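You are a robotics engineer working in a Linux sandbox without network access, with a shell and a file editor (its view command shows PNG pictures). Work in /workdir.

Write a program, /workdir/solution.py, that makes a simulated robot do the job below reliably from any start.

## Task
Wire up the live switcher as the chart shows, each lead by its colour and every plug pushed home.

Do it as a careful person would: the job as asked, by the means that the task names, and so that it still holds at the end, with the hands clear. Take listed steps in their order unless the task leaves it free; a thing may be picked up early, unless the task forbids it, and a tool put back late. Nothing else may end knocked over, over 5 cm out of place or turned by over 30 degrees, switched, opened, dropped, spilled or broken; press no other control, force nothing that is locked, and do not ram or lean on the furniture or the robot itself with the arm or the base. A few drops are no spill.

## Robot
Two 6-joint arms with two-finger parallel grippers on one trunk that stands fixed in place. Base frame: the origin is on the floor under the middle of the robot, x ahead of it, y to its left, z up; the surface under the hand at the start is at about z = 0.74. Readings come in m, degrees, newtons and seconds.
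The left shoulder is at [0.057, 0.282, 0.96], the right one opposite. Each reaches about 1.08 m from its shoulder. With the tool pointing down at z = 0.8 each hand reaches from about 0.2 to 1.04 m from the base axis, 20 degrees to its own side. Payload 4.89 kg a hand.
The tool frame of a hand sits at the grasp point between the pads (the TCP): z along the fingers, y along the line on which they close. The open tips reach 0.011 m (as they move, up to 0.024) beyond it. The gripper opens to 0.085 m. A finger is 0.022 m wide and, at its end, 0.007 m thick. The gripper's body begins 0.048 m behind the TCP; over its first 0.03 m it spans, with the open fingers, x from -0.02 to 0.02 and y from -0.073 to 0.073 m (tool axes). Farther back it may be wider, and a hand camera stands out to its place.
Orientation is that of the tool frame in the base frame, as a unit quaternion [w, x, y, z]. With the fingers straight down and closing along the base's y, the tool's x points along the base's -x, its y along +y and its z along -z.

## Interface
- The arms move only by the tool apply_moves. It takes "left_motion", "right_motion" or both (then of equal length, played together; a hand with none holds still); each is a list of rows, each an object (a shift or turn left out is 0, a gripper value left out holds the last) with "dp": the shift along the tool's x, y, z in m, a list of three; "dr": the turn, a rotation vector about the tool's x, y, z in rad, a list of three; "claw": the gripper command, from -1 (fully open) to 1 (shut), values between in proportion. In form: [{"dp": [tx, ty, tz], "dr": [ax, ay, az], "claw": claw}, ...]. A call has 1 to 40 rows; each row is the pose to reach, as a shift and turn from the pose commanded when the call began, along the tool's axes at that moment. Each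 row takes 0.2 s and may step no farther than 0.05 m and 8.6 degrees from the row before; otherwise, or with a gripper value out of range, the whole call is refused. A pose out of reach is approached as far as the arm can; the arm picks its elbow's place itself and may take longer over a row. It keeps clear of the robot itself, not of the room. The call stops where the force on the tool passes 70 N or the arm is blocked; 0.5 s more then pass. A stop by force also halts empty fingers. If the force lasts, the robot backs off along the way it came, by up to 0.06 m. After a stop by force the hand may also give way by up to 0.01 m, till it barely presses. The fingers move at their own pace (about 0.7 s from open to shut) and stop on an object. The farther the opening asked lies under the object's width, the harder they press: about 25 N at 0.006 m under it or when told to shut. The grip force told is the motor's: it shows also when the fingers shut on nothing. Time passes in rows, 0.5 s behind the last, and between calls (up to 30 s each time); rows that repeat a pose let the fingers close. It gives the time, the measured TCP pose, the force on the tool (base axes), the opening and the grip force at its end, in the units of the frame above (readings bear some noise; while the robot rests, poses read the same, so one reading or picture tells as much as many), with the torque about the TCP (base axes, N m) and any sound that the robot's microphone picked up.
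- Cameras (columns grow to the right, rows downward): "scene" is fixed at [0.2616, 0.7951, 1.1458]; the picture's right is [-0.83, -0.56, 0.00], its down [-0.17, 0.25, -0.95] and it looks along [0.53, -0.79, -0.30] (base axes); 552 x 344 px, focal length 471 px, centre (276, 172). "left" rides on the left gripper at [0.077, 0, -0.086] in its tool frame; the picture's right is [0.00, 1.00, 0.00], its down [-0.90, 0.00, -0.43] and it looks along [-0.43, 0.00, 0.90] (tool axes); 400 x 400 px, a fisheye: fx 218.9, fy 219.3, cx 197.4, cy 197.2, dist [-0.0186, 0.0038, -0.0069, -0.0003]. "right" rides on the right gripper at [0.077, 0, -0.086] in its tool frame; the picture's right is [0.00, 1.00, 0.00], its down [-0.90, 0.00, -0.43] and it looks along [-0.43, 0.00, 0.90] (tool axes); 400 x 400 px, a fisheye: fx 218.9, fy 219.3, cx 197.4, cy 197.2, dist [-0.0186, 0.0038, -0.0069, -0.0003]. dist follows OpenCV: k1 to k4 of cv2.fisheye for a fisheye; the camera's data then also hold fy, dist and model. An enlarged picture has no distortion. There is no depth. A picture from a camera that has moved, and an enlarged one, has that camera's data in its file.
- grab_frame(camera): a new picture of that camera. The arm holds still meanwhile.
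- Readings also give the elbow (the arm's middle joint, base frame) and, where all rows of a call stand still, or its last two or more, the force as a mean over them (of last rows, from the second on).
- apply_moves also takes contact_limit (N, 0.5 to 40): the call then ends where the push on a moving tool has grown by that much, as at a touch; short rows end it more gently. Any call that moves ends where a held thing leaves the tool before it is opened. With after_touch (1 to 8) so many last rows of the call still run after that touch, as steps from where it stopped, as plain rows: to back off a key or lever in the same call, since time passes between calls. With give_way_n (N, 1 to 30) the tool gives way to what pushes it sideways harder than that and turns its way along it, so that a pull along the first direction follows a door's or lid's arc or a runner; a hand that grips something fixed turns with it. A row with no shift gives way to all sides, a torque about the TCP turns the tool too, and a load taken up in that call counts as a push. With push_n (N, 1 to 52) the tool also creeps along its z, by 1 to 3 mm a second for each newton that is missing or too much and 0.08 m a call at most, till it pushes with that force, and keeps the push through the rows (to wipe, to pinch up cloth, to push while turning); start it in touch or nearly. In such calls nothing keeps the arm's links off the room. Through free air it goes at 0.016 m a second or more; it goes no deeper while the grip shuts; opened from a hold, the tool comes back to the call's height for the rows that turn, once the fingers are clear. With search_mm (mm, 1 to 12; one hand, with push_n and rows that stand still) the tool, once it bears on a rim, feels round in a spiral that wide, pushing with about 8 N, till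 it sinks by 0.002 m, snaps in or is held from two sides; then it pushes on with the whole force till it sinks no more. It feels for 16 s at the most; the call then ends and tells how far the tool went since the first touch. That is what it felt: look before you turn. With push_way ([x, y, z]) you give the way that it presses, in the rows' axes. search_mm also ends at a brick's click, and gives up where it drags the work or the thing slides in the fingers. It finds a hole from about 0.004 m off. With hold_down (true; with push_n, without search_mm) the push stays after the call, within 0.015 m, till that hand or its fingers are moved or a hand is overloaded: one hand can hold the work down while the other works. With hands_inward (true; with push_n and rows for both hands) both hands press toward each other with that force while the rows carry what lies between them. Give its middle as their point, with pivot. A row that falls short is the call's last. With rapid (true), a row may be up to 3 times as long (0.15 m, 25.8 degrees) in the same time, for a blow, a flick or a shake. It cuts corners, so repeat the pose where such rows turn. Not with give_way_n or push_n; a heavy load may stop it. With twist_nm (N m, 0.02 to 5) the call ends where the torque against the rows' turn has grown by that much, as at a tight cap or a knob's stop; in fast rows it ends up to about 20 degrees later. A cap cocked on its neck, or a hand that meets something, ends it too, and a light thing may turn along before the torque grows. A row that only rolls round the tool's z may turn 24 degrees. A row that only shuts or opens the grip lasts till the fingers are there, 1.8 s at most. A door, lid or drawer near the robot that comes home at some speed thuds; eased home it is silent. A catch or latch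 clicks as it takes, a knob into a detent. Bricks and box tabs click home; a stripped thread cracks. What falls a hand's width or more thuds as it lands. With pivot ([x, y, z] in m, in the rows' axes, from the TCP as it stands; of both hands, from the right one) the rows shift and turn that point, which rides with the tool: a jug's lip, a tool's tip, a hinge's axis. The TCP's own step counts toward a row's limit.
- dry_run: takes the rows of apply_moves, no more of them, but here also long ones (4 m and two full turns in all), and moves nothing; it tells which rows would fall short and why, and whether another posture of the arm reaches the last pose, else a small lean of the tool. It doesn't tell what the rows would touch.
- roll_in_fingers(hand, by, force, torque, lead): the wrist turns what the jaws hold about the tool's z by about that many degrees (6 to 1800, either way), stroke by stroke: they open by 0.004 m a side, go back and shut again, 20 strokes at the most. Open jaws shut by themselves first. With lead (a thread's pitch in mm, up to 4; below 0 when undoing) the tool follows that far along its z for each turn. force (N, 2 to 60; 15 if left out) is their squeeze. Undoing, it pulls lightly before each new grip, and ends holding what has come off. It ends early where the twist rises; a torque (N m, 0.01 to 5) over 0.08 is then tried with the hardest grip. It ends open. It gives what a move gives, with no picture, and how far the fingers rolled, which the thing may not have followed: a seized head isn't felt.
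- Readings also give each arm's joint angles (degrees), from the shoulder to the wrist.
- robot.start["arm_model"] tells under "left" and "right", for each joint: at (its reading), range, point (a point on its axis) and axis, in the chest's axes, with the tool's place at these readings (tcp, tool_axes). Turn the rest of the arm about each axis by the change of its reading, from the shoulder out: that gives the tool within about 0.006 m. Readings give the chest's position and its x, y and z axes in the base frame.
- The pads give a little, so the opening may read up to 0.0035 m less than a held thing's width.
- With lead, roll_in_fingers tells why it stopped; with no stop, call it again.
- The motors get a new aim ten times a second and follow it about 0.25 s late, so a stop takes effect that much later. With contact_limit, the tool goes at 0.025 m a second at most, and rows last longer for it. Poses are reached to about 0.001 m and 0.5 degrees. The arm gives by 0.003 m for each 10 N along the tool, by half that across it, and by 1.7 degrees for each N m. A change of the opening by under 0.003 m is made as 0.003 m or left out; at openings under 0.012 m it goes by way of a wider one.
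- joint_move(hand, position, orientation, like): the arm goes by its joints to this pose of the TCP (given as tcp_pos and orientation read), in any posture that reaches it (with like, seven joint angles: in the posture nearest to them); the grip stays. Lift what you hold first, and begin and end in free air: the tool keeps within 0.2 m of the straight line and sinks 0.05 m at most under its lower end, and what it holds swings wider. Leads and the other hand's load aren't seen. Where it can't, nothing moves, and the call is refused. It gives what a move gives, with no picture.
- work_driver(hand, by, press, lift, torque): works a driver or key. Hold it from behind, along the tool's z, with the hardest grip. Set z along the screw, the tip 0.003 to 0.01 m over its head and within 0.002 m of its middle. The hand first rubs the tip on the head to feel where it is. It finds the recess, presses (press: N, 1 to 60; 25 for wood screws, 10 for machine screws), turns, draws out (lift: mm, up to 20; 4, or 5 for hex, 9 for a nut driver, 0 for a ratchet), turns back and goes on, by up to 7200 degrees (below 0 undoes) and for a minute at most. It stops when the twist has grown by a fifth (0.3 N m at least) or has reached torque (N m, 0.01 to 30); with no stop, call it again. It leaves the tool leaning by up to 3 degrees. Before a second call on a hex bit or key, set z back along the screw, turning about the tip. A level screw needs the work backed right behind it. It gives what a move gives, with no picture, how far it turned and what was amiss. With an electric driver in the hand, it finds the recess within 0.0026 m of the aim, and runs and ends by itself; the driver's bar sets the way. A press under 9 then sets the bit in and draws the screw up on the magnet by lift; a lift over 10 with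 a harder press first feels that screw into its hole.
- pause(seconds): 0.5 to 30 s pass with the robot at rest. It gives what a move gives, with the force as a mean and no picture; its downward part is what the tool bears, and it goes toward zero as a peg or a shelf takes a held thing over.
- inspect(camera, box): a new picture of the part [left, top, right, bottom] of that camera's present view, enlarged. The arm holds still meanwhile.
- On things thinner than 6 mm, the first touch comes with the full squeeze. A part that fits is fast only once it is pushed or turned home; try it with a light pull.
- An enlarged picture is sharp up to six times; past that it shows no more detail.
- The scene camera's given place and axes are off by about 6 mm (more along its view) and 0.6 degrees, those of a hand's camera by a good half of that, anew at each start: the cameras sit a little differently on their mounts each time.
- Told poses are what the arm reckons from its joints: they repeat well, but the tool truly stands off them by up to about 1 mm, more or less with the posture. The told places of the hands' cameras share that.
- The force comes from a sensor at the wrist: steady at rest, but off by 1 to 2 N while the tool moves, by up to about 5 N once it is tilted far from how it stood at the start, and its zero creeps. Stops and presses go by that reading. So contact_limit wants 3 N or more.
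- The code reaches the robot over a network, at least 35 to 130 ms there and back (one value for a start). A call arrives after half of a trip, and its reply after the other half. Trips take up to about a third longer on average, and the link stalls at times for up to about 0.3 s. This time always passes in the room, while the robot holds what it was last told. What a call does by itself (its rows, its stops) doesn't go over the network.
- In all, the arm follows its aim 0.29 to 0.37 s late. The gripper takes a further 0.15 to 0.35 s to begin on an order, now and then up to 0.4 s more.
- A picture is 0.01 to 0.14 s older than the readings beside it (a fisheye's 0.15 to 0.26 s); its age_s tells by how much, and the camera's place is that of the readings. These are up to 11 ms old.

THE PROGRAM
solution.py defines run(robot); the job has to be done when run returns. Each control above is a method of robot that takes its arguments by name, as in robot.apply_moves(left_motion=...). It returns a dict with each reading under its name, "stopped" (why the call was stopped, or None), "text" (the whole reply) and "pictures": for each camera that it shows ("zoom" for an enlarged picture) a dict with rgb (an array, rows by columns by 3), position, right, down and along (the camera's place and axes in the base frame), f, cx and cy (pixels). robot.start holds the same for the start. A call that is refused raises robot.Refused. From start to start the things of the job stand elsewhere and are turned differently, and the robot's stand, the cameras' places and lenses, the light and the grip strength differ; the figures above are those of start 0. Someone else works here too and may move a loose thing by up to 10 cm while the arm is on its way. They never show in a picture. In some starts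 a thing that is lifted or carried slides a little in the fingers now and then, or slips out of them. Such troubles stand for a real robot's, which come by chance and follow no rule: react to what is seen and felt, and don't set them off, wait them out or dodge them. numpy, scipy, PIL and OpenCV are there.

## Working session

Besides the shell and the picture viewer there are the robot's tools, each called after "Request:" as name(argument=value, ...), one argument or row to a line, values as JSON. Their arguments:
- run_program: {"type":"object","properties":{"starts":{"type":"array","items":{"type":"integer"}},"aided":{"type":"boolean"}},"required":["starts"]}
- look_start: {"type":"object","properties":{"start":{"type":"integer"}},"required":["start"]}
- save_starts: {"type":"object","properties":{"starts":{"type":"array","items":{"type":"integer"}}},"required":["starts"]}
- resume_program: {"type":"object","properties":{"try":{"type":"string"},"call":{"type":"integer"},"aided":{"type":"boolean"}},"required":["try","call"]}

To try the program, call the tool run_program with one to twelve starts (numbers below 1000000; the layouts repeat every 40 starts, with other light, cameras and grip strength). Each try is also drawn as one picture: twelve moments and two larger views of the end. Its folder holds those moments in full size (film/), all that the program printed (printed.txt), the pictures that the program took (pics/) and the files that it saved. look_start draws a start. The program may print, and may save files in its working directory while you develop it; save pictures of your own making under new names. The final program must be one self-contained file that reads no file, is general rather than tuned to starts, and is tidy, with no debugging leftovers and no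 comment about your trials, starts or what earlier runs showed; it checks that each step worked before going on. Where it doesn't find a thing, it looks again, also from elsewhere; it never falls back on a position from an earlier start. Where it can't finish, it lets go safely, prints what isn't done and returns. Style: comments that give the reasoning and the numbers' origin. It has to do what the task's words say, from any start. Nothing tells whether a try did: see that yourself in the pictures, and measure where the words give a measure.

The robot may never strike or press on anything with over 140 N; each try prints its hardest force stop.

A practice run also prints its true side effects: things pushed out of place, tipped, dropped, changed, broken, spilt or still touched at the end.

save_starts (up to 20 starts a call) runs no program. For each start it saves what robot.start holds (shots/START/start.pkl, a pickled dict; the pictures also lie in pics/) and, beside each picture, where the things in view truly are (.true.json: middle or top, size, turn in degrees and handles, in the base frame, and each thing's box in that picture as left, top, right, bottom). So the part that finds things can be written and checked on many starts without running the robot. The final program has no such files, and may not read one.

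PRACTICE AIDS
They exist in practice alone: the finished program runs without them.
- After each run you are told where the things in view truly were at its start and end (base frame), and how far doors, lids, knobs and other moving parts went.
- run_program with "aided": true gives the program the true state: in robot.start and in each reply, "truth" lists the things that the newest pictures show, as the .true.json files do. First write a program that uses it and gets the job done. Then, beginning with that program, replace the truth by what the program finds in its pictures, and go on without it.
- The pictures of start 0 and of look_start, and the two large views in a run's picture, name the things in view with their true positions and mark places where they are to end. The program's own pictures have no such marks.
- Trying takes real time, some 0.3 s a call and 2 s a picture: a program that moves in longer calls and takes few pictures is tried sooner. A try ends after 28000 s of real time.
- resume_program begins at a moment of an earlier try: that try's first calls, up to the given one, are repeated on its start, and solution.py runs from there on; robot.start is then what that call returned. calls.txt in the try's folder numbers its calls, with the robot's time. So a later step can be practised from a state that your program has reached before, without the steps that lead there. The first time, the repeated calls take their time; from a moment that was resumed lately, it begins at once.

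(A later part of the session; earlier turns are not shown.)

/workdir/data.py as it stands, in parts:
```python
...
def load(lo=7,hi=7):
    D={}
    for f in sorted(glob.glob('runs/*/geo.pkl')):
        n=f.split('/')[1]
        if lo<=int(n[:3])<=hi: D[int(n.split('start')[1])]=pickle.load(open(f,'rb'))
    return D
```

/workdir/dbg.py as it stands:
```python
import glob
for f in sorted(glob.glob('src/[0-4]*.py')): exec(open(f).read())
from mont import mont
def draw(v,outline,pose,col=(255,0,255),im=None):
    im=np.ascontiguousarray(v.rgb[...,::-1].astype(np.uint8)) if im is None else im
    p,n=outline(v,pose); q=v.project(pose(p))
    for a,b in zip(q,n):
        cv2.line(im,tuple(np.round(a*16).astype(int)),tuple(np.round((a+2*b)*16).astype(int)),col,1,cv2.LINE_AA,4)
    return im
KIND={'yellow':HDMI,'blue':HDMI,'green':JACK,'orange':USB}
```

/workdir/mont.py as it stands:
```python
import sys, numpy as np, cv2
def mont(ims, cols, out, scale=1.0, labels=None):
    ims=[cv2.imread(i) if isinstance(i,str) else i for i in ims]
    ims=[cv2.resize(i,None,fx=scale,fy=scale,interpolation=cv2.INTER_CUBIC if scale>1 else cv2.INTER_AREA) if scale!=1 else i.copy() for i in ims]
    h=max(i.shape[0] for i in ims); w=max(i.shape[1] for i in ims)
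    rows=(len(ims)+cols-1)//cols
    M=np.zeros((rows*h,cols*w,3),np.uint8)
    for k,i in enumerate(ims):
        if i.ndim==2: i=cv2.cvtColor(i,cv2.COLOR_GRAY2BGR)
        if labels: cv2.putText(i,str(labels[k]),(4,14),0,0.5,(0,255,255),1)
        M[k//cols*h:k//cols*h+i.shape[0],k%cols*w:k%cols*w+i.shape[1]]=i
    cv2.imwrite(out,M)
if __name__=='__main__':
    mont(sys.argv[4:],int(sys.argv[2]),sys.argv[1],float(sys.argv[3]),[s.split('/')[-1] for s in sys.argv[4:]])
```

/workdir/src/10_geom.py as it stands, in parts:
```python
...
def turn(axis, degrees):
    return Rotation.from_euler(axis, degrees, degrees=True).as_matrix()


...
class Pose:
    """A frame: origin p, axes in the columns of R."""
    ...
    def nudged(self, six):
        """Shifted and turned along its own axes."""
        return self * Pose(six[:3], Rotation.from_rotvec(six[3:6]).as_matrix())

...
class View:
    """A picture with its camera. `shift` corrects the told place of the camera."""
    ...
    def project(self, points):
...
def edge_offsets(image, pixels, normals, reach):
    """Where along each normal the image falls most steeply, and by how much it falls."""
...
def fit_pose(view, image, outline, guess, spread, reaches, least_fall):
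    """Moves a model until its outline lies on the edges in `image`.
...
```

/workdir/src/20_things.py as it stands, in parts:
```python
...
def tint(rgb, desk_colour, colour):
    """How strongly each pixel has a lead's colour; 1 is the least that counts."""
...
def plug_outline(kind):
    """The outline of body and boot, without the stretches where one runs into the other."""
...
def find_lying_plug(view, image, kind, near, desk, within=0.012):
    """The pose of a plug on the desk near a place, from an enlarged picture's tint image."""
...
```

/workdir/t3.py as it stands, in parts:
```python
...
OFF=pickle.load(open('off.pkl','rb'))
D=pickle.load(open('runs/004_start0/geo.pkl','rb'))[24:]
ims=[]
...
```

View /workdir/v/a.png

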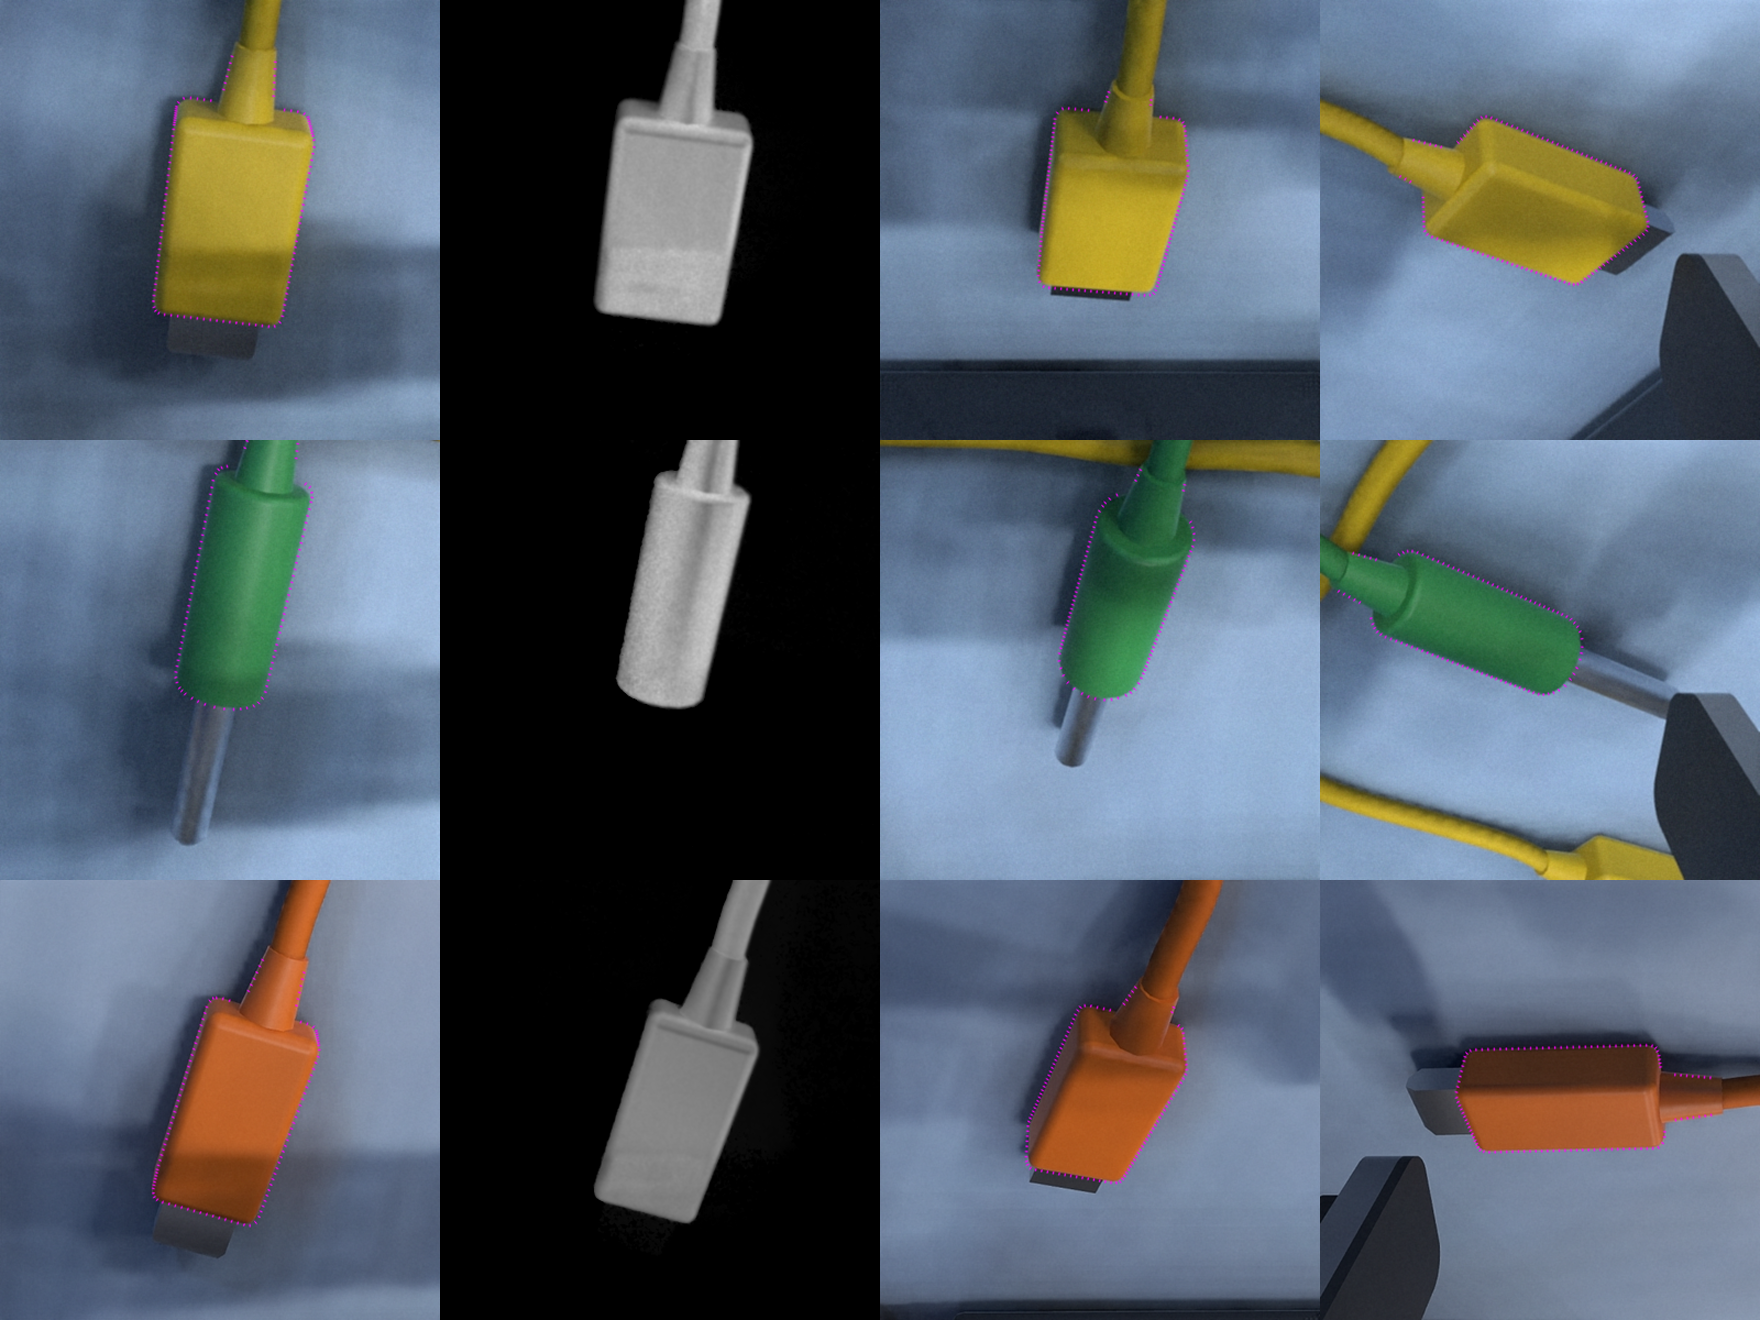

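```bash
cd /workdir; cat > t4.py <<'E'
from dbg import *
import pickle,dataclasses
from scipy.optimize import least_squares
OFF=pickle.load(open('off.pkl','rb'))
S={c:[] for c in KIND}
D=pickle.load(open('runs/004_start0/geo.pkl','rb'))[24:]
for i,(tag,c,(p,R)) in enumerate(D): S[['yellow','green','orange'][i//3]].append((c,R,np.array([(0.792,0.056,0.746),(0.723-.009,0.132,0.747),(0.772,-0.116,0.745)][i//3])))
D=pickle.load(open('runs/005_start0/geo.pkl','rb')); S['yellow'].append((D[0][1],D[0][2][1],np.array((0.792,0.056,0.746))))
D=[d for d in pickle.load(open('runs/006_start0/geo.pkl','rb')) if d[0]=='down']; S['green'].append((D[0][1],D[0][2][1],np.array((0.74,0.34,0.747)))); S['orange'].append((D[1][1],D[1][2][1],np.array((0.712,-.318,0.745))))
for col in ('yellow','green','orange'):
  for clip in (1.5,2.5,9):
    k=KIND[col]; h='right' if col=='orange' else 'left'; rows=[]
    for c,R,P in S[col]:
        v=View(c,R@OFF[0,h]); im=tint(v.rgb,np.array([154,180,212.] if h=='left' else [125,141,170.]),col)
        po,sh=find_lying_plug(v,im,k,P,.74); po=Pose([*po.p[:2],.74+k.height/2],turn('z',po.yaw))
        po,sh=fit_pose(v,np.minimum(im,clip),plug_outline(k),po,[.003,.003,1e-6,1e-6,.03 if k.round else 1e-6,.1],(.002,.001,.001),.5)
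        pts,n=plug_outline(k)(v,po); m=pts[:,0]>-k.length/2-1e-5; pts=pts[m]; n=n[m]; q=v.project(po(pts)); off,fall=edge_offsets(np.minimum(im,clip),q,n,8)
        rows.append((v,po,pts,n,q+off[:,None]*n))
    def res(x):
        r=[]
        for j,(v,po,pts,n,e) in enumerate(rows):
            y=x[3+4*j:7+4*j]; sc=1+x[:3]/np.array([k.length,k.width,k.height])
            if k.round: sc[2]=sc[1]
            r.append(((v.project(po.nudged([y[0],y[1],0,0,y[3]*k.round,y[2]])(pts*sc))-e)*n).sum(1))
        return np.concatenate(r)
    r=least_squares(res,np.zeros(3+4*len(rows)),loss='cauchy',f_scale=.7,x_scale=1e-3)
    print(col,clip,(r.x[:3]*1000).round(2),np.median(np.abs(r.fun)).round(2))
E
python3 t4.py
```

```text
yellow 1.5 [-0.07 -0.12 -0.15] 0.36
yellow 2.5 [-0.18 -0.32 -0.39] 0.32
yellow 9 [-0.17 -0.4  -0.61] 0.33
green 1.5 [-1.07000e+00  8.00000e-02 -1.01608e+03] 0.39
green 2.5 [-1.14000e+00 -1.20000e-01  1.85638e+03] 0.35
green 9 [  -1.21   -0.2  -174.51] 0.32
orange 1.5 [-0.41 -0.69 -0.09] 0.33
orange 2.5 [-0.53 -0.8  -0.19] 0.29
orange 9 [-0.51 -0.82 -0.19] 0.32
```

```bash
cd /workdir && ls -la . src runs v | head -120
```

```text
.:
total 80
drwxr-xr-x  8 agent agent 4096 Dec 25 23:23 .
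drwxr-xr-x 22 root  root  4096 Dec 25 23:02 ..
-rw-r--r--  1 agent agent  223 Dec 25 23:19 data.py
-rw-r--r--  1 agent agent  493 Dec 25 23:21 dbg.py
-rw-r--r--  1 agent agent 2454 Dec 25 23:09 g1.py
-rw-r--r--  1 agent agent 1523 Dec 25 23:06 lib0.py
-rw-r--r--  1 agent agent  833 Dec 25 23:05 mont.py
-rw-r--r--  1 agent agent 1694 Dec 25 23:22 off.pkl
drwxr-xr-x  2 agent agent 4096 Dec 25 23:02 pics
drwxr-xr-x 18 agent agent 4096 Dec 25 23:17 runs
drwxr-xr-x 32 agent agent 4096 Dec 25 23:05 shots
-rw-r--r--  1 agent agent 2992 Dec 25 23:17 solution.py
drwxr-xr-x  2 agent agent 4096 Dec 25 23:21 src
drwxr-xr-x  3 agent agent 4096 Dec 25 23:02 start0
-rw-r--r--  1 agent agent 1353 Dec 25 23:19 t1.py
-rw-r--r--  1 agent agent 1961 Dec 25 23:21 t2.py
-rw-r--r--  1 agent agent  979 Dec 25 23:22 t3.py
-rw-r--r--  1 agent agent 1917 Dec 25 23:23 t4.py
drwxr-xr-x  2 agent agent 4096 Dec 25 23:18 v

runs:
total 72
drwxr-xr-x 18 agent agent 4096 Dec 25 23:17 .
drwxr-xr-x  8 agent agent 4096 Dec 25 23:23 ..
drwxr-xr-x  4 agent agent 4096 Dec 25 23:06 003_start0
drwxr-xr-x  4 agent agent 4096 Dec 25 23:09 004_start0
drwxr-xr-x  4 agent agent 4096 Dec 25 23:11 005_start0
drwxr-xr-x  4 agent agent 4096 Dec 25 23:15 006_start0
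drwxr-xr-x  4 agent agent 4096 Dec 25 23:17 007_start0
drwxr-xr-x  4 agent agent 4096 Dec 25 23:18 007_start1
drwxr-xr-x  4 agent agent 4096 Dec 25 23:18 007_start11
drwxr-xr-x  4 agent agent 4096 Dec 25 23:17 007_start13
drwxr-xr-x  4 agent agent 4096 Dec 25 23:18 007_start16
drwxr-xr-x  4 agent agent 4096 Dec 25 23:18 007_start19
drwxr-xr-x  4 agent agent 4096 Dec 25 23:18 007_start21
drwxr-xr-x  4 agent agent 4096 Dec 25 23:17 007_start25
drwxr-xr-x  4 agent agent 4096 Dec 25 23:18 007_start27
drwxr-xr-x  4 agent agent 4096 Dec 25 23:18 007_start3
drwxr-xr-x  4 agent agent 4096 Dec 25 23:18 007_start6
drwxr-xr-x  4 agent agent 4096 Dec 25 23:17 007_start8

src:
total 24
drwxr-xr-x 2 agent agent 4096 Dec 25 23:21 .
drwxr-xr-x 8 agent agent 4096 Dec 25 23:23 ..
-rw-r--r-- 1 agent agent 7387 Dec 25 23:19 10_geom.py
-rw-r--r-- 1 agent agent 7893 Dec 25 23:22 20_things.py

v:
total 19624
drwxr-xr-x 2 agent agent    4096 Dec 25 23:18 .
drwxr-xr-x 8 agent agent    4096 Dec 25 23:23 ..
-rw-r--r-- 1 agent agent 2348682 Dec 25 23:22 a.png
-rw-r--r-- 1 agent agent 2354020 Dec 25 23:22 b.png
-rw-r--r-- 1 agent agent 2892239 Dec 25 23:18 chart.png
-rw-r--r-- 1 agent agent 5075328 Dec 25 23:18 fingers.png
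-rw-r--r-- 1 agent agent 7402009 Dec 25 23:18 sockets.png
```

```bash
cd /workdir && cat src/10_geom.py src/20_things.py
```

```text
import base64
import zlib
from dataclasses import dataclass

import cv2
import numpy as np
from scipy import ndimage
from scipy.spatial.transform import Rotation

UP = np.array([0.0, 0.0, 1.0])


# ---------------------------------------------------------------- geometry

def turn(axis, degrees):
    return Rotation.from_euler(axis, degrees, degrees=True).as_matrix()


def heading(degrees):
    return turn("z", degrees)[:, 0]


def tool_axes(yaw, lean):
    """Fingers down and closing across `yaw`, their tips swung ahead by `lean`."""
    return turn("z", yaw) @ turn("y", -lean) @ np.diag([-1.0, 1.0, -1.0])


class Pose:
    """A frame: origin p, axes in the columns of R."""

    def __init__(self, p, R=np.eye(3)):
        self.p, self.R = np.array(p, float), np.array(R, float)

    def __call__(self, points):
        return np.asarray(points) @ self.R.T + self.p

    def __mul__(self, other):
        return Pose(self(other.p), self.R @ other.R)

    def inverse(self):
        return Pose(-self.R.T @ self.p, self.R.T)

    def shifted(self, by):
        return Pose(self.p + by, self.R)

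    def nudged(self, six):
        """Shifted and turned along its own axes."""
        return self * Pose(six[:3], Rotation.from_rotvec(six[3:6]).as_matrix())

    @property
    def yaw(self):
        return np.degrees(np.arctan2(self.R[1, 0], self.R[0, 0]))


def gap_between(a, b):
    """Distance (m) and angle (degrees) from one pose to another."""
    return np.linalg.norm(a.p - b.p), np.degrees(Rotation.from_matrix(a.R.T @ b.R).magnitude())


def grid(*ranges):
    """All combinations of the given coordinates; the last axis holds the point."""
    return np.stack(np.meshgrid(*ranges, indexing="ij"), -1).squeeze()


class View:
    """A picture with its camera. `shift` corrects the told place of the camera."""

    def __init__(self, picture, shift=0.0):
        self.rgb = picture["rgb"].astype(np.float32)
        self.place = np.array(picture["position"]) + shift
        self.axes = np.array([picture[k] for k in ("right", "down", "along")])
        self.focal = np.array([picture["f"], picture.get("fy", picture["f"])])
        self.centre = np.array([picture["cx"], picture["cy"]]) - 0.5    # pixel middles are whole
        self.dist = picture["dist"] if picture.get("model") == "fisheye" else None

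    def project(self, points):
        seen = (np.asarray(points) - self.place) @ self.axes.T
        if self.dist is None:
            return self.centre + self.focal * seen[..., :2] / np.maximum(seen[..., 2:], 1e-3)
        radius = np.linalg.norm(seen[..., :2], axis=-1, keepdims=True) + 1e-9
        angle = np.arctan2(radius, seen[..., 2:])
        bent = angle * (1 + sum(k * angle ** (2 * i + 2) for i, k in enumerate(self.dist)))
        return self.centre + self.focal * seen[..., :2] * bent / radius

    def ray(self, pixel):
        """Direction of sight through pixels of an enlarged (undistorted) picture."""
        return (np.asarray(pixel) - self.centre) / self.focal @ self.axes[:2] + self.axes[2]

    def on_level(self, pixel, z):
        ray = self.ray(pixel)
        return self.place + ray * (z - self.place[2]) / ray[..., 2:]

    def scale(self, point):
        """Pixels per metre at a point."""
        return self.focal[0] / ((point - self.place) @ self.axes[2])

    def shows(self, pixels):
        return np.all((pixels >= 0) & (pixels <= np.array(self.rgb.shape[1::-1]) - 1), axis=-1)

    def look_up(self, image, points):
        return sample(image, self.project(points))


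def sample(image, pixels):
    """Bilinear values at pixel positions; the border's value outside the image."""
    where = [pixels[..., 1], pixels[..., 0]]
    if image.ndim == 2:
        return ndimage.map_coordinates(image, where, order=1, mode="nearest")
    return np.stack([sample(image[..., c], pixels) for c in range(image.shape[2])], -1)


def blur(image, sigma):
    return cv2.GaussianBlur(image, (0, 0), sigma)


# ---------------------------------------------------------------- fitting outlines

def edge_offsets(image, pixels, normals, reach):
    """Where along each normal the image falls most steeply, and by how much it falls."""
    steps = np.arange(-reach - 3, reach + 3.01, 0.5)
    tangents = normals[:, ::-1] * [1, -1]
    line = pixels[:, None] + steps[:, None] * normals[:, None]
    profile = np.mean([sample(image, line + k * tangents[:, None]) for k in (-1.5, 0, 1.5)], 0)
    slope = -ndimage.gaussian_filter1d(profile, 2.0, axis=1, order=1, mode="nearest")
    # Of two like edges the one nearer to the expected place wins.
    best = 6 + np.argmax((slope * (1 - 0.4 * (steps / (reach + 3)) ** 2))[:, 6:-6], axis=1)
    rows = np.arange(len(pixels))
    before, at, after = (slope[rows, best + k] for k in (-1, 0, 1))
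    between = np.clip(0.5 * (after - before) / np.maximum(2 * at - before - after, 1e-9), -1, 1)
    fall = profile[rows, best - 6] - profile[rows, best + 6]
    return steps[best] + 0.5 * between, np.where((at >= before) & (at >= after), fall, 0)


def fit_pose(view, image, outline, guess, spread, reaches, least_fall):
    """Moves a model until its outline lies on the edges in `image`.

    `outline(view, pose)` gives points of the model and the picture directions in which the image
    should fall there. `spread` is how far the guess may be off, in the model's own axes (3 x m,
    3 x rad); `reaches` (m) are the shrinking distances within which edges are sought. Gives the
    pose and the share of the outline that lies on an edge.
    """
    scale, x, share = view.scale(guess.p), np.zeros(6), 0.0
    for reach in reaches:
        points, normals = outline(view, guess.nudged(x))
        pixels = view.project(guess.nudged(x)(points))
        offsets, fall = edge_offsets(image, pixels, normals, max(reach * scale, 2.0))
        good = (fall > least_fall) & view.shows(pixels)
        if good.sum() < 8:
            return guess.nudged(x), 0.0
        edges = pixels + offsets[:, None] * normals

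        def misses(six):
            return np.sum((view.project(guess.nudged(six)(points)) - edges) * normals, 1)[good]

        tolerance = max(reach * scale / 4, 0.6)
        slopes = np.stack([(misses(x + d) - misses(x)) / 1e-5 for d in 1e-5 * np.eye(6)], 1)
        for _ in range(5):
            miss = misses(x)
            # Neighbouring points err alike, so each counts as if it were three tolerances unsure.
            weight = 1 / (1 + (miss / tolerance) ** 2) ** 2 / (3 * tolerance) ** 2
            prior = 1 / np.square(spread)
            x = x - np.linalg.solve(slopes.T * weight @ slopes + np.diag(prior),
                                    slopes.T @ (weight * miss) + prior * x)
        share = np.sum(np.abs(misses(x)) < max(1.2, 0.0003 * scale)) / len(points)
    return guess.nudged(x), share


def along_segments(view, pose, starts, ends, spacing):
    """Points on line segments of a model, with their directions turned a quarter in the picture."""
    points, normals = [], []
    for a, b, along in zip(starts, ends, view.project(pose(ends)) - view.project(pose(starts))):
        count = max(1, round(np.linalg.norm(b - a) / spacing))
        points.append(a + (np.arange(count)[:, None] + 0.5) / count * (b - a))
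        normals.append(np.tile([along[1], -along[0]] / (np.linalg.norm(along) + 1e-9), (count, 1)))
    return np.vstack(points), np.vstack(normals)


# ---------------------------------------------------------------- the kit

@dataclass(frozen=True)
class Kind:
    """Sizes (m) of one kind of plug and of its hole, as measured in enlarged pictures."""
    width: float
    height: float
    length: float       # of the coloured body; a plug's frame sits in its middle, x to the tip
    tip: float          # the metal part, which goes in whole
    hole: tuple
    round: bool = False

    @property
    def nose(self):
        return self.length / 2 + self.tip


HDMI = Kind(0.020, 0.012, 0.032, 0.009, (0.0152, 0.0057))
USB = Kind(0.017, 0.010, 0.032, 0.009, (0.0132, 0.0057))
JACK = Kind(0.014, 0.014, 0.034, 0.028, (0.00755, 0.00755), round=True)
BOOT = 0.010                    # the cone between a plug's body and its cord
PLATE = (0.028, 0.018)          # the light plate round each hole
SOCKET_HEIGHT = 0.040           # above the desk
SOCKET_PITCH = 0.042            # on the switcher

# A lead's hue is its direction in the plane of (log red/green, log blue/green) once the desk's
# own colour is divided out: (direction, half width in degrees, least strength that counts).
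HUES = {"yellow": (-76, 17, 0.30), "orange": (-44, 17, 0.38),
        "green": (-133, 32, 0.20), "blue": (125, 40, 0.17)}


def tint(rgb, desk_colour, colour):
    """How strongly each pixel has a lead's colour; 1 is the least that counts."""
    direction, half_width, least = HUES[colour]
    level = np.log(blur(rgb, 0.7) / desk_colour + 0.15)       # the offset quiets dark, noisy pixels
    red, blue = level[..., 0] - level[..., 1], level[..., 2] - level[..., 1]
    off = np.abs((np.degrees(np.arctan2(blue, red)) - direction + 180) % 360 - 180)
    return np.hypot(red, blue) / least * np.clip((half_width + 5 - off) / 10, 0, 1)


def ring(x, half_y, half_z, count=24):
    angle = np.linspace(0, 2 * np.pi, count, endpoint=False)
    return np.stack([np.full(count, x), half_y * np.cos(angle), half_z * np.sin(angle)], 1)


def body_points(kind):
    """Points whose hull is a plug's body. Its edges are rounded by about 1.3 mm."""
    rounding = 0.0013
    ball = grid([-1, 0, 1], [-1, 0, 1], [-1, 0, 1]).reshape(-1, 3)
    ball = rounding * ball / np.maximum(np.linalg.norm(ball, axis=1, keepdims=True), 1)
    half = np.array([kind.length, kind.width, kind.height]) / 2 - rounding
    if kind.round:
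        core = np.vstack([ring(side * half[0], half[1], half[2]) for side in (-1, 1)])
    else:
        core = grid([-1, 1], [-1, 1], [-1, 1]).reshape(-1, 3) * half
    return (core[:, None] + ball).reshape(-1, 3)


def boot_points(kind, margin=0.0):
    back = -kind.length / 2
    return np.vstack([ring(back, 0.0039 + margin, 0.0039 + margin),
                      ring(back - BOOT - 5 * margin, 0.0028 + margin, 0.0028 + margin)])


def hull(view, pose, points):
    """The points on a convex part's outline, in the order that makes normals point outward."""
    pixels = view.project(pose(points)).astype(np.float32)
    return points[cv2.convexHull(pixels, returnPoints=False).ravel()]


def inside(pixels, polygon):
    polygon = polygon.astype(np.float32)
    return np.array([cv2.pointPolygonTest(polygon, (float(u), float(v)), False) > 0
                     for u, v in pixels])


def plug_outline(kind):
    """The outline of body and boot, without the stretches where one runs into the other."""
    body, boot, cord = body_points(kind), boot_points(kind), boot_points(kind, 0.0012)

    def outline(view, pose):
        def rim(part, cover):
            corners = hull(view, pose, part)
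            points, normals = along_segments(view, pose, corners, np.roll(corners, -1, 0), 0.001)
            free = ~inside(view.project(pose(points)), view.project(pose(hull(view, pose, cover))))
            return points[free], normals[free]

        points, normals = rim(body, cord)
        more, more_normals = rim(boot, body * 1.1)
        flank = np.abs(more[:, 0] + kind.length / 2 + BOOT / 2) < 0.45 * BOOT
        return np.vstack([points, more[flank]]), np.vstack([normals, more_normals[flank]])

    return outline


# ---------------------------------------------------------------- where a hand's camera sits

def pad_outline(gap):
    """The far edge and the tip edge of both pads' inner faces, in the open tool's frame."""
    starts, ends = [], []
    for side in (-1, 1):
        y = side * gap / 2
        for a, b in (([-0.011, y, -0.018], [-0.011, y, 0.006]), ([-0.006, y, 0.011], [0.006, y, 0.011])):
            starts.append(b if side < 0 else a)
            ends.append(a if side < 0 else b)
    return lambda view, pose: along_segments(view, pose, np.array(starts), np.array(ends), 0.0007)


def camera_offset(view, tool, gap):
    """The camera's true place less its told one (tool axes), from the dark pads over the desk."""
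    darkness = -np.log(blur(view.rgb.mean(2), 0.8) + 40)
    outline = pad_outline(gap)
    points, normals = outline(view, tool)
    steps = np.arange(-0.009, 0.0091, 0.001)        # three times the mounts' stated scatter
    shifts = grid(steps, steps, steps).reshape(-1, 3)
    pixels = view.project(tool(points + shifts[:, None]))
    fall = sample(darkness, pixels - 2.5 * normals) - sample(darkness, pixels + 2.5 * normals)
    guess = tool * Pose(shifts[np.argmax(np.clip(fall, -0.2, 0.4).sum(1))])
    found, share = fit_pose(view, -view.rgb.mean(2), outline, guess, [0.003] * 3 + [1e-6] * 3,
                            (0.001, 0.0006, 0.0004), 12)
    return -tool.inverse()(found.p), share


# ---------------------------------------------------------------- finding plugs

def plug_spots(view, desk, desk_colour, colour, kind):
    """Places where a lead is thick enough for a plug, the likeliest first."""
    cell = 0.0015
    places = grid(view.place[0] + np.arange(-0.2, 0.32, cell),
                  view.place[1] + np.arange(-0.4, 0.4, cell), [desk + kind.height / 2])
    pixels = view.project(places)
    lead = (sample(tint(view.rgb, desk_colour, colour), pixels) > 1) & view.shows(pixels)
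    depth = blur(cv2.distanceTransform(lead.astype(np.uint8), cv2.DIST_L2, 5) * cell, 1.5)
    peaks = (depth == ndimage.maximum_filter(depth, 21)) & (depth > 0.22 * kind.width) & (depth < 0.018)
    return list(places[peaks][np.argsort(-depth[peaks])])


def find_lying_plug(view, image, kind, near, desk, within=0.012):
    """The pose of a plug on the desk near a place, from an enlarged picture's tint image."""
    coloured = blur(np.clip(2 * image - 1.5, 0, 1), 1.0)
    outline, steps = plug_outline(kind), np.arange(-within, within + 1e-4, 0.0015)
    shifts = grid(steps, steps, [0.0]).reshape(-1, 3)
    band, trials = 0.0016 * view.scale(near), []
    for roll in (0,) if kind.round else (0, 90):
        z = desk + (kind.width if roll else kind.height) / 2
        for yaw in range(0, 360, 8):
            pose = Pose([near[0], near[1], z], turn("z", yaw) @ turn("x", roll))
            points, normals = (a[::2] for a in outline(view, pose))
            pixels = view.project(pose(points) + shifts[:, None])
            score = np.mean(sample(coloured, pixels - band * normals)
                            - sample(coloured, pixels + band * normals), 1)
            trials.append((score.max(), roll, pose.shifted(shifts[score.argmax()])))
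    trials.sort(key=lambda trial: -trial[0])
    fits = [refit_lying_plug(view, image, kind, pose) for _, _, pose in trials[:4]]
    return max(fits, key=lambda fit: fit[1])


def refit_lying_plug(view, image, kind, guess):
    # A plug that rests on a cord stands a few millimetres higher and tips by a few degrees.
    spread = [0.004, 0.004, 0.002, 1e-6 if kind.round else 0.05, 0.06, 0.15]
    if abs(guess.R[2, 1]) > 0.7:
        spread = [0.004, 0.002, 0.004, 0.05, 0.15, 0.06]
    return fit_pose(view, np.minimum(image, 3), plug_outline(kind), guess, spread,
                    (0.003, 0.002, 0.001, 0.0006), 0.5)
```

```bash
cd /workdir && cat solution.py lib0.py data.py dbg.py t2.py mont.py
```

```text
import numpy as np, cv2, pickle
from scipy.spatial.transform import Rotation as Rot
def Rq(q): return Rot.from_quat([q[1],q[2],q[3],q[0]]).as_matrix()
DOWN=np.diag([-1.,1,-1])
def tool(yaw=0,pitch=0):
    return Rot.from_euler('z',yaw,degrees=True).as_matrix()@Rot.from_euler('y',-pitch,degrees=True).as_matrix()@DOWN
class B:
    def __init__(s,robot):
        s.r=robot; s.last=robot.start; s.n=0
    def pose(s,h): return np.array(s.last[h+'_tcp_pos']),Rq(s.last[h+'_orientation'])
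    def go(s,h,p,R=None,claw=None,step=0.04,**kw):
        p0,R0=s.pose(h); R=R0 if R is None else R
        dp=R0.T@(np.array(p)-p0); dr=Rot.from_matrix(R0.T@R).as_rotvec()
        n=int(max(1,np.ceil(np.linalg.norm(dp)/step),np.ceil(np.degrees(np.linalg.norm(dr))/7)))
        rows=[{'dp':list(dp*k/n),'dr':list(dr*k/n)} for k in range(1,n+1)]
        if claw is not None:
            for r in rows: r['claw']=claw
        s.last=s.r.apply_moves(**{h+'_motion':rows},**kw)
        return s.last
    def pic(s,c): 
        r=s.r.grab_frame(camera=c); return r['pictures'][c]
    def zoom(s,c,box):
        r=s.r.inspect(camera=c,box=[int(b) for b in box]); return r['pictures']['zoom']
def proj(c,P):
    d=np.array(P)-c['position']; x,y,z=d@c['right'],d@c['down'],d@c['along']
    if 'dist' in c:
        r=np.hypot(x,y); t=np.arctan2(r,z); k=c['dist']; td=t*(1+k[0]*t**2+k[1]*t**4+k[2]*t**6+k[3]*t**8)
        return np.array([c['cx']+c['f']*td*x/r,c['cy']+c['fy']*td*y/r])
    return np.array([c['cx']+c['f']*x/z,c['cy']+c['f']*y/z])
def run(robot):
    b=B(robot); out={}; T={}
    def tr(r):
        for t in r.get('truth',[]): T[(t['name'],tuple(t['centre']))]=t
    def Z(h,P,w,tag,hh=None):
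        hh=hh or w
        u,v=proj(cam(h),P); r=robot.inspect(camera=h,box=[int(x) for x in [max(0,u-w),max(0,v-hh),min(400,u+w),min(400,v+hh)]]); tr(r)
        out.setdefault(tag,[]).append((h,r['pictures']['zoom'],b.pose(h)))
    def F(h,tag):
        r=robot.grab_frame(camera=h); tr(r); out.setdefault(tag,[]).append((h,r['pictures'][h],b.pose(h))); return r
    def cam(h):
        p,R=b.pose(h); c=dict(robot.start['pictures'][h]); c['position']=p+R@[0.077,0,-0.086]; c['right']=R@[0,1,0]; c['down']=R@[-.902,0,-.431]; c['along']=R@[-.431,0,.902]; return c
    tr(robot.start)
    for h,s in (('left',1),('right',-1)):
        b.go(h,[0.64,0.25*s,0.86],tool(0,0)); p,R=b.pose(h)
        Z(h,p+R@[0,0,0],95,'fingers',50)
        b.go(h,[0.73,0.25*s-0.03,0.97],tool(0,0)); r=F(h,'survey')
        for t in list(T.values()):
            if 'plug' in t['name'] and (t['name'][0] in 'yg')==(s>0): Z(h,t['centre'],33,'plug')
        for y in (0.38,0.13) if s>0 else (-0.12,-0.37):
            b.go(h,[0.69,y,0.92],tool(0,38)); Z(h,[0.86,y,0.79],125,'sockets',50)
            if y==-0.12:
                b.go(h,[0.70,y,1.03],tool(0,60)); Z(h,[1.14,y,0.88],115,'chart',70); F(h,'chartf')
        b.go(h,[0.55,0.4*s,1.0],tool(0,0))
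    out['truth']=list(T.values())
    pickle.dump(out,open('geo.pkl','wb'))
import numpy as np, cv2, pickle
from scipy.spatial.transform import Rotation as Rot
def Rq(q): return Rot.from_quat([q[1],q[2],q[3],q[0]]).as_matrix()
DOWN=np.diag([-1.,1,-1])
def tool(yaw=0,pitch=0):
    return Rot.from_euler('z',yaw,degrees=True).as_matrix()@Rot.from_euler('y',-pitch,degrees=True).as_matrix()@DOWN
class B:
    def __init__(s,robot):
        s.r=robot; s.last=robot.start; s.n=0
    def pose(s,h): return np.array(s.last[h+'_tcp_pos']),Rq(s.last[h+'_orientation'])
    def go(s,h,p,R=None,claw=None,step=0.04,**kw):
        p0,R0=s.pose(h); R=R0 if R is None else R
        dp=R0.T@(np.array(p)-p0); dr=Rot.from_matrix(R0.T@R).as_rotvec()
        n=int(max(1,np.ceil(np.linalg.norm(dp)/step),np.ceil(np.degrees(np.linalg.norm(dr))/7)))
        rows=[{'dp':list(dp*k/n),'dr':list(dr*k/n)} for k in range(1,n+1)]
        if claw is not None:
            for r in rows: r['claw']=claw
        s.last=s.r.apply_moves(**{h+'_motion':rows},**kw)
        return s.last
    def pic(s,c): 
        r=s.r.grab_frame(camera=c); return r['pictures'][c]
    def zoom(s,c,box):
        r=s.r.inspect(camera=c,box=[int(b) for b in box]); return r['pictures']['zoom']
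def proj(c,P):
    d=np.array(P)-c['position']; x,y,z=d@c['right'],d@c['down'],d@c['along']
    if 'dist' in c:
        r=np.hypot(x,y); t=np.arctan2(r,z); k=c['dist']; td=t*(1+k[0]*t**2+k[1]*t**4+k[2]*t**6+k[3]*t**8)
        return np.array([c['cx']+c['f']*td*x/r,c['cy']+c['fy']*td*y/r])
    return np.array([c['cx']+c['f']*x/z,c['cy']+c['f']*y/z])
import pickle,glob
def load(lo=7,hi=7):
    D={}
    for f in sorted(glob.glob('runs/*/geo.pkl')):
        n=f.split('/')[1]
        if lo<=int(n[:3])<=hi: D[int(n.split('start')[1])]=pickle.load(open(f,'rb'))
    return D
import glob
for f in sorted(glob.glob('src/[0-4]*.py')): exec(open(f).read())
from mont import mont
def draw(v,outline,pose,col=(255,0,255),im=None):
    im=np.ascontiguousarray(v.rgb[...,::-1].astype(np.uint8)) if im is None else im
    p,n=outline(v,pose); q=v.project(pose(p))
    for a,b in zip(q,n):
        cv2.line(im,tuple(np.round(a*16).astype(int)),tuple(np.round((a+2*b)*16).astype(int)),col,1,cv2.LINE_AA,4)
    return im
KIND={'yellow':HDMI,'blue':HDMI,'green':JACK,'orange':USB}
from dbg import *
from data import *
import time
D=load(); OFF={}; ims=[]
for s in D:
  for h,c,(p,R) in D[s]['fingers']:
    v=View(c); R=v.axes.T@np.array([[0,1,0],[-.9022,0,-.4313],[-.4313,0,.9022]]); T=Pose(v.place-R@[.0768,0,-.086],R)
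    t=time.time(); o,sh=camera_offset(v,T,0.0851); OFF[s,h]=o; print(s,h,(o*1000).round(1),round(sh,2),end=' | ')
    ims.append(draw(v,pad_outline(.0851),T*Pose(-o))[100:300])
mont(ims[:12],3,'v/a.png'); print('\nmean',np.mean(list(OFF.values()),0),np.std(list(OFF.values()),0),time.time()-t)
pickle.dump(OFF,open('off.pkl','wb'))
E={k:[] for k in KIND}; ims=[]
for s in D:
  dc={}
  for h,c,(p,R) in D[s]['survey']:
    v=View(c,R@OFF[s,h]); G=grid(np.arange(.68,.8,.005),v.place[1]+np.arange(-.15,.15,.005),[.74]); dc[h]=np.median(v.look_up(v.rgb,G).reshape(-1,3),0)
    for col in (('yellow','green') if h=='left' else ('blue','orange')):
        sp=np.array(plug_spots(v,.74,dc[h],col,KIND[col])); tr=[t['centre'] for t in D[s]['truth'] if t['name']==col+' plug']
        r=[int(np.argmin(np.linalg.norm(sp-t,axis=1))) if np.linalg.norm(sp-t,axis=1).min()<.015 else -1 for t in tr]
        if sorted(set(r))!=[0,1]: print('spots',s,col,len(sp),r,tr)
  for h,c,(p,R) in D[s]['plug']:
    v=View(c,R@OFF[s,h]); P=v.on_level(np.array([199.5,199.5]),.746)
    t=min([t for t in D[s]['truth'] if 'plug' in t['name']],key=lambda t:np.linalg.norm(P-t['centre'])); col=t['name'].split()[0]; k=KIND[col]
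    t0=time.time(); po,sh=find_lying_plug(v,tint(v.rgb,dc[h],col),k,np.array(t['centre'])-0.005*heading(t['yaw']+90),.74)
    e=np.r_[turn('z',-t['yaw']-90)@(po([(k.tip-BOOT)/2,0,0])-t['centre'])*1000,(po.yaw-t['yaw']-90+180)%360-180,sh]
    if sh<.7 or np.abs(e[:4]).max()>3.5: print(s,col,e.round(1),po.R[2].round(2)); ims.append(draw(v,plug_outline(k),po))
    else: E[col].append(e)
for k in E: print(k,len(E[k]),np.mean(E[k],0).round(2),np.std(E[k],0).round(2))
print(time.time()-t0); mont(ims[:24],6,'v/b.png',0.7)
import sys, numpy as np, cv2
def mont(ims, cols, out, scale=1.0, labels=None):
    ims=[cv2.imread(i) if isinstance(i,str) else i for i in ims]
    ims=[cv2.resize(i,None,fx=scale,fy=scale,interpolation=cv2.INTER_CUBIC if scale>1 else cv2.INTER_AREA) if scale!=1 else i.copy() for i in ims]
    h=max(i.shape[0] for i in ims); w=max(i.shape[1] for i in ims)
    rows=(len(ims)+cols-1)//cols
    M=np.zeros((rows*h,cols*w,3),np.uint8)
    for k,i in enumerate(ims):
        if i.ndim==2: i=cv2.cvtColor(i,cv2.COLOR_GRAY2BGR)
        if labels: cv2.putText(i,str(labels[k]),(4,14),0,0.5,(0,255,255),1)
        M[k//cols*h:k//cols*h+i.shape[0],k%cols*w:k%cols*w+i.shape[1]]=i
    cv2.imwrite(out,M)
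if __name__=='__main__':
    mont(sys.argv[4:],int(sys.argv[2]),sys.argv[1],float(sys.argv[3]),[s.split('/')[-1] for s in sys.argv[4:]])
```

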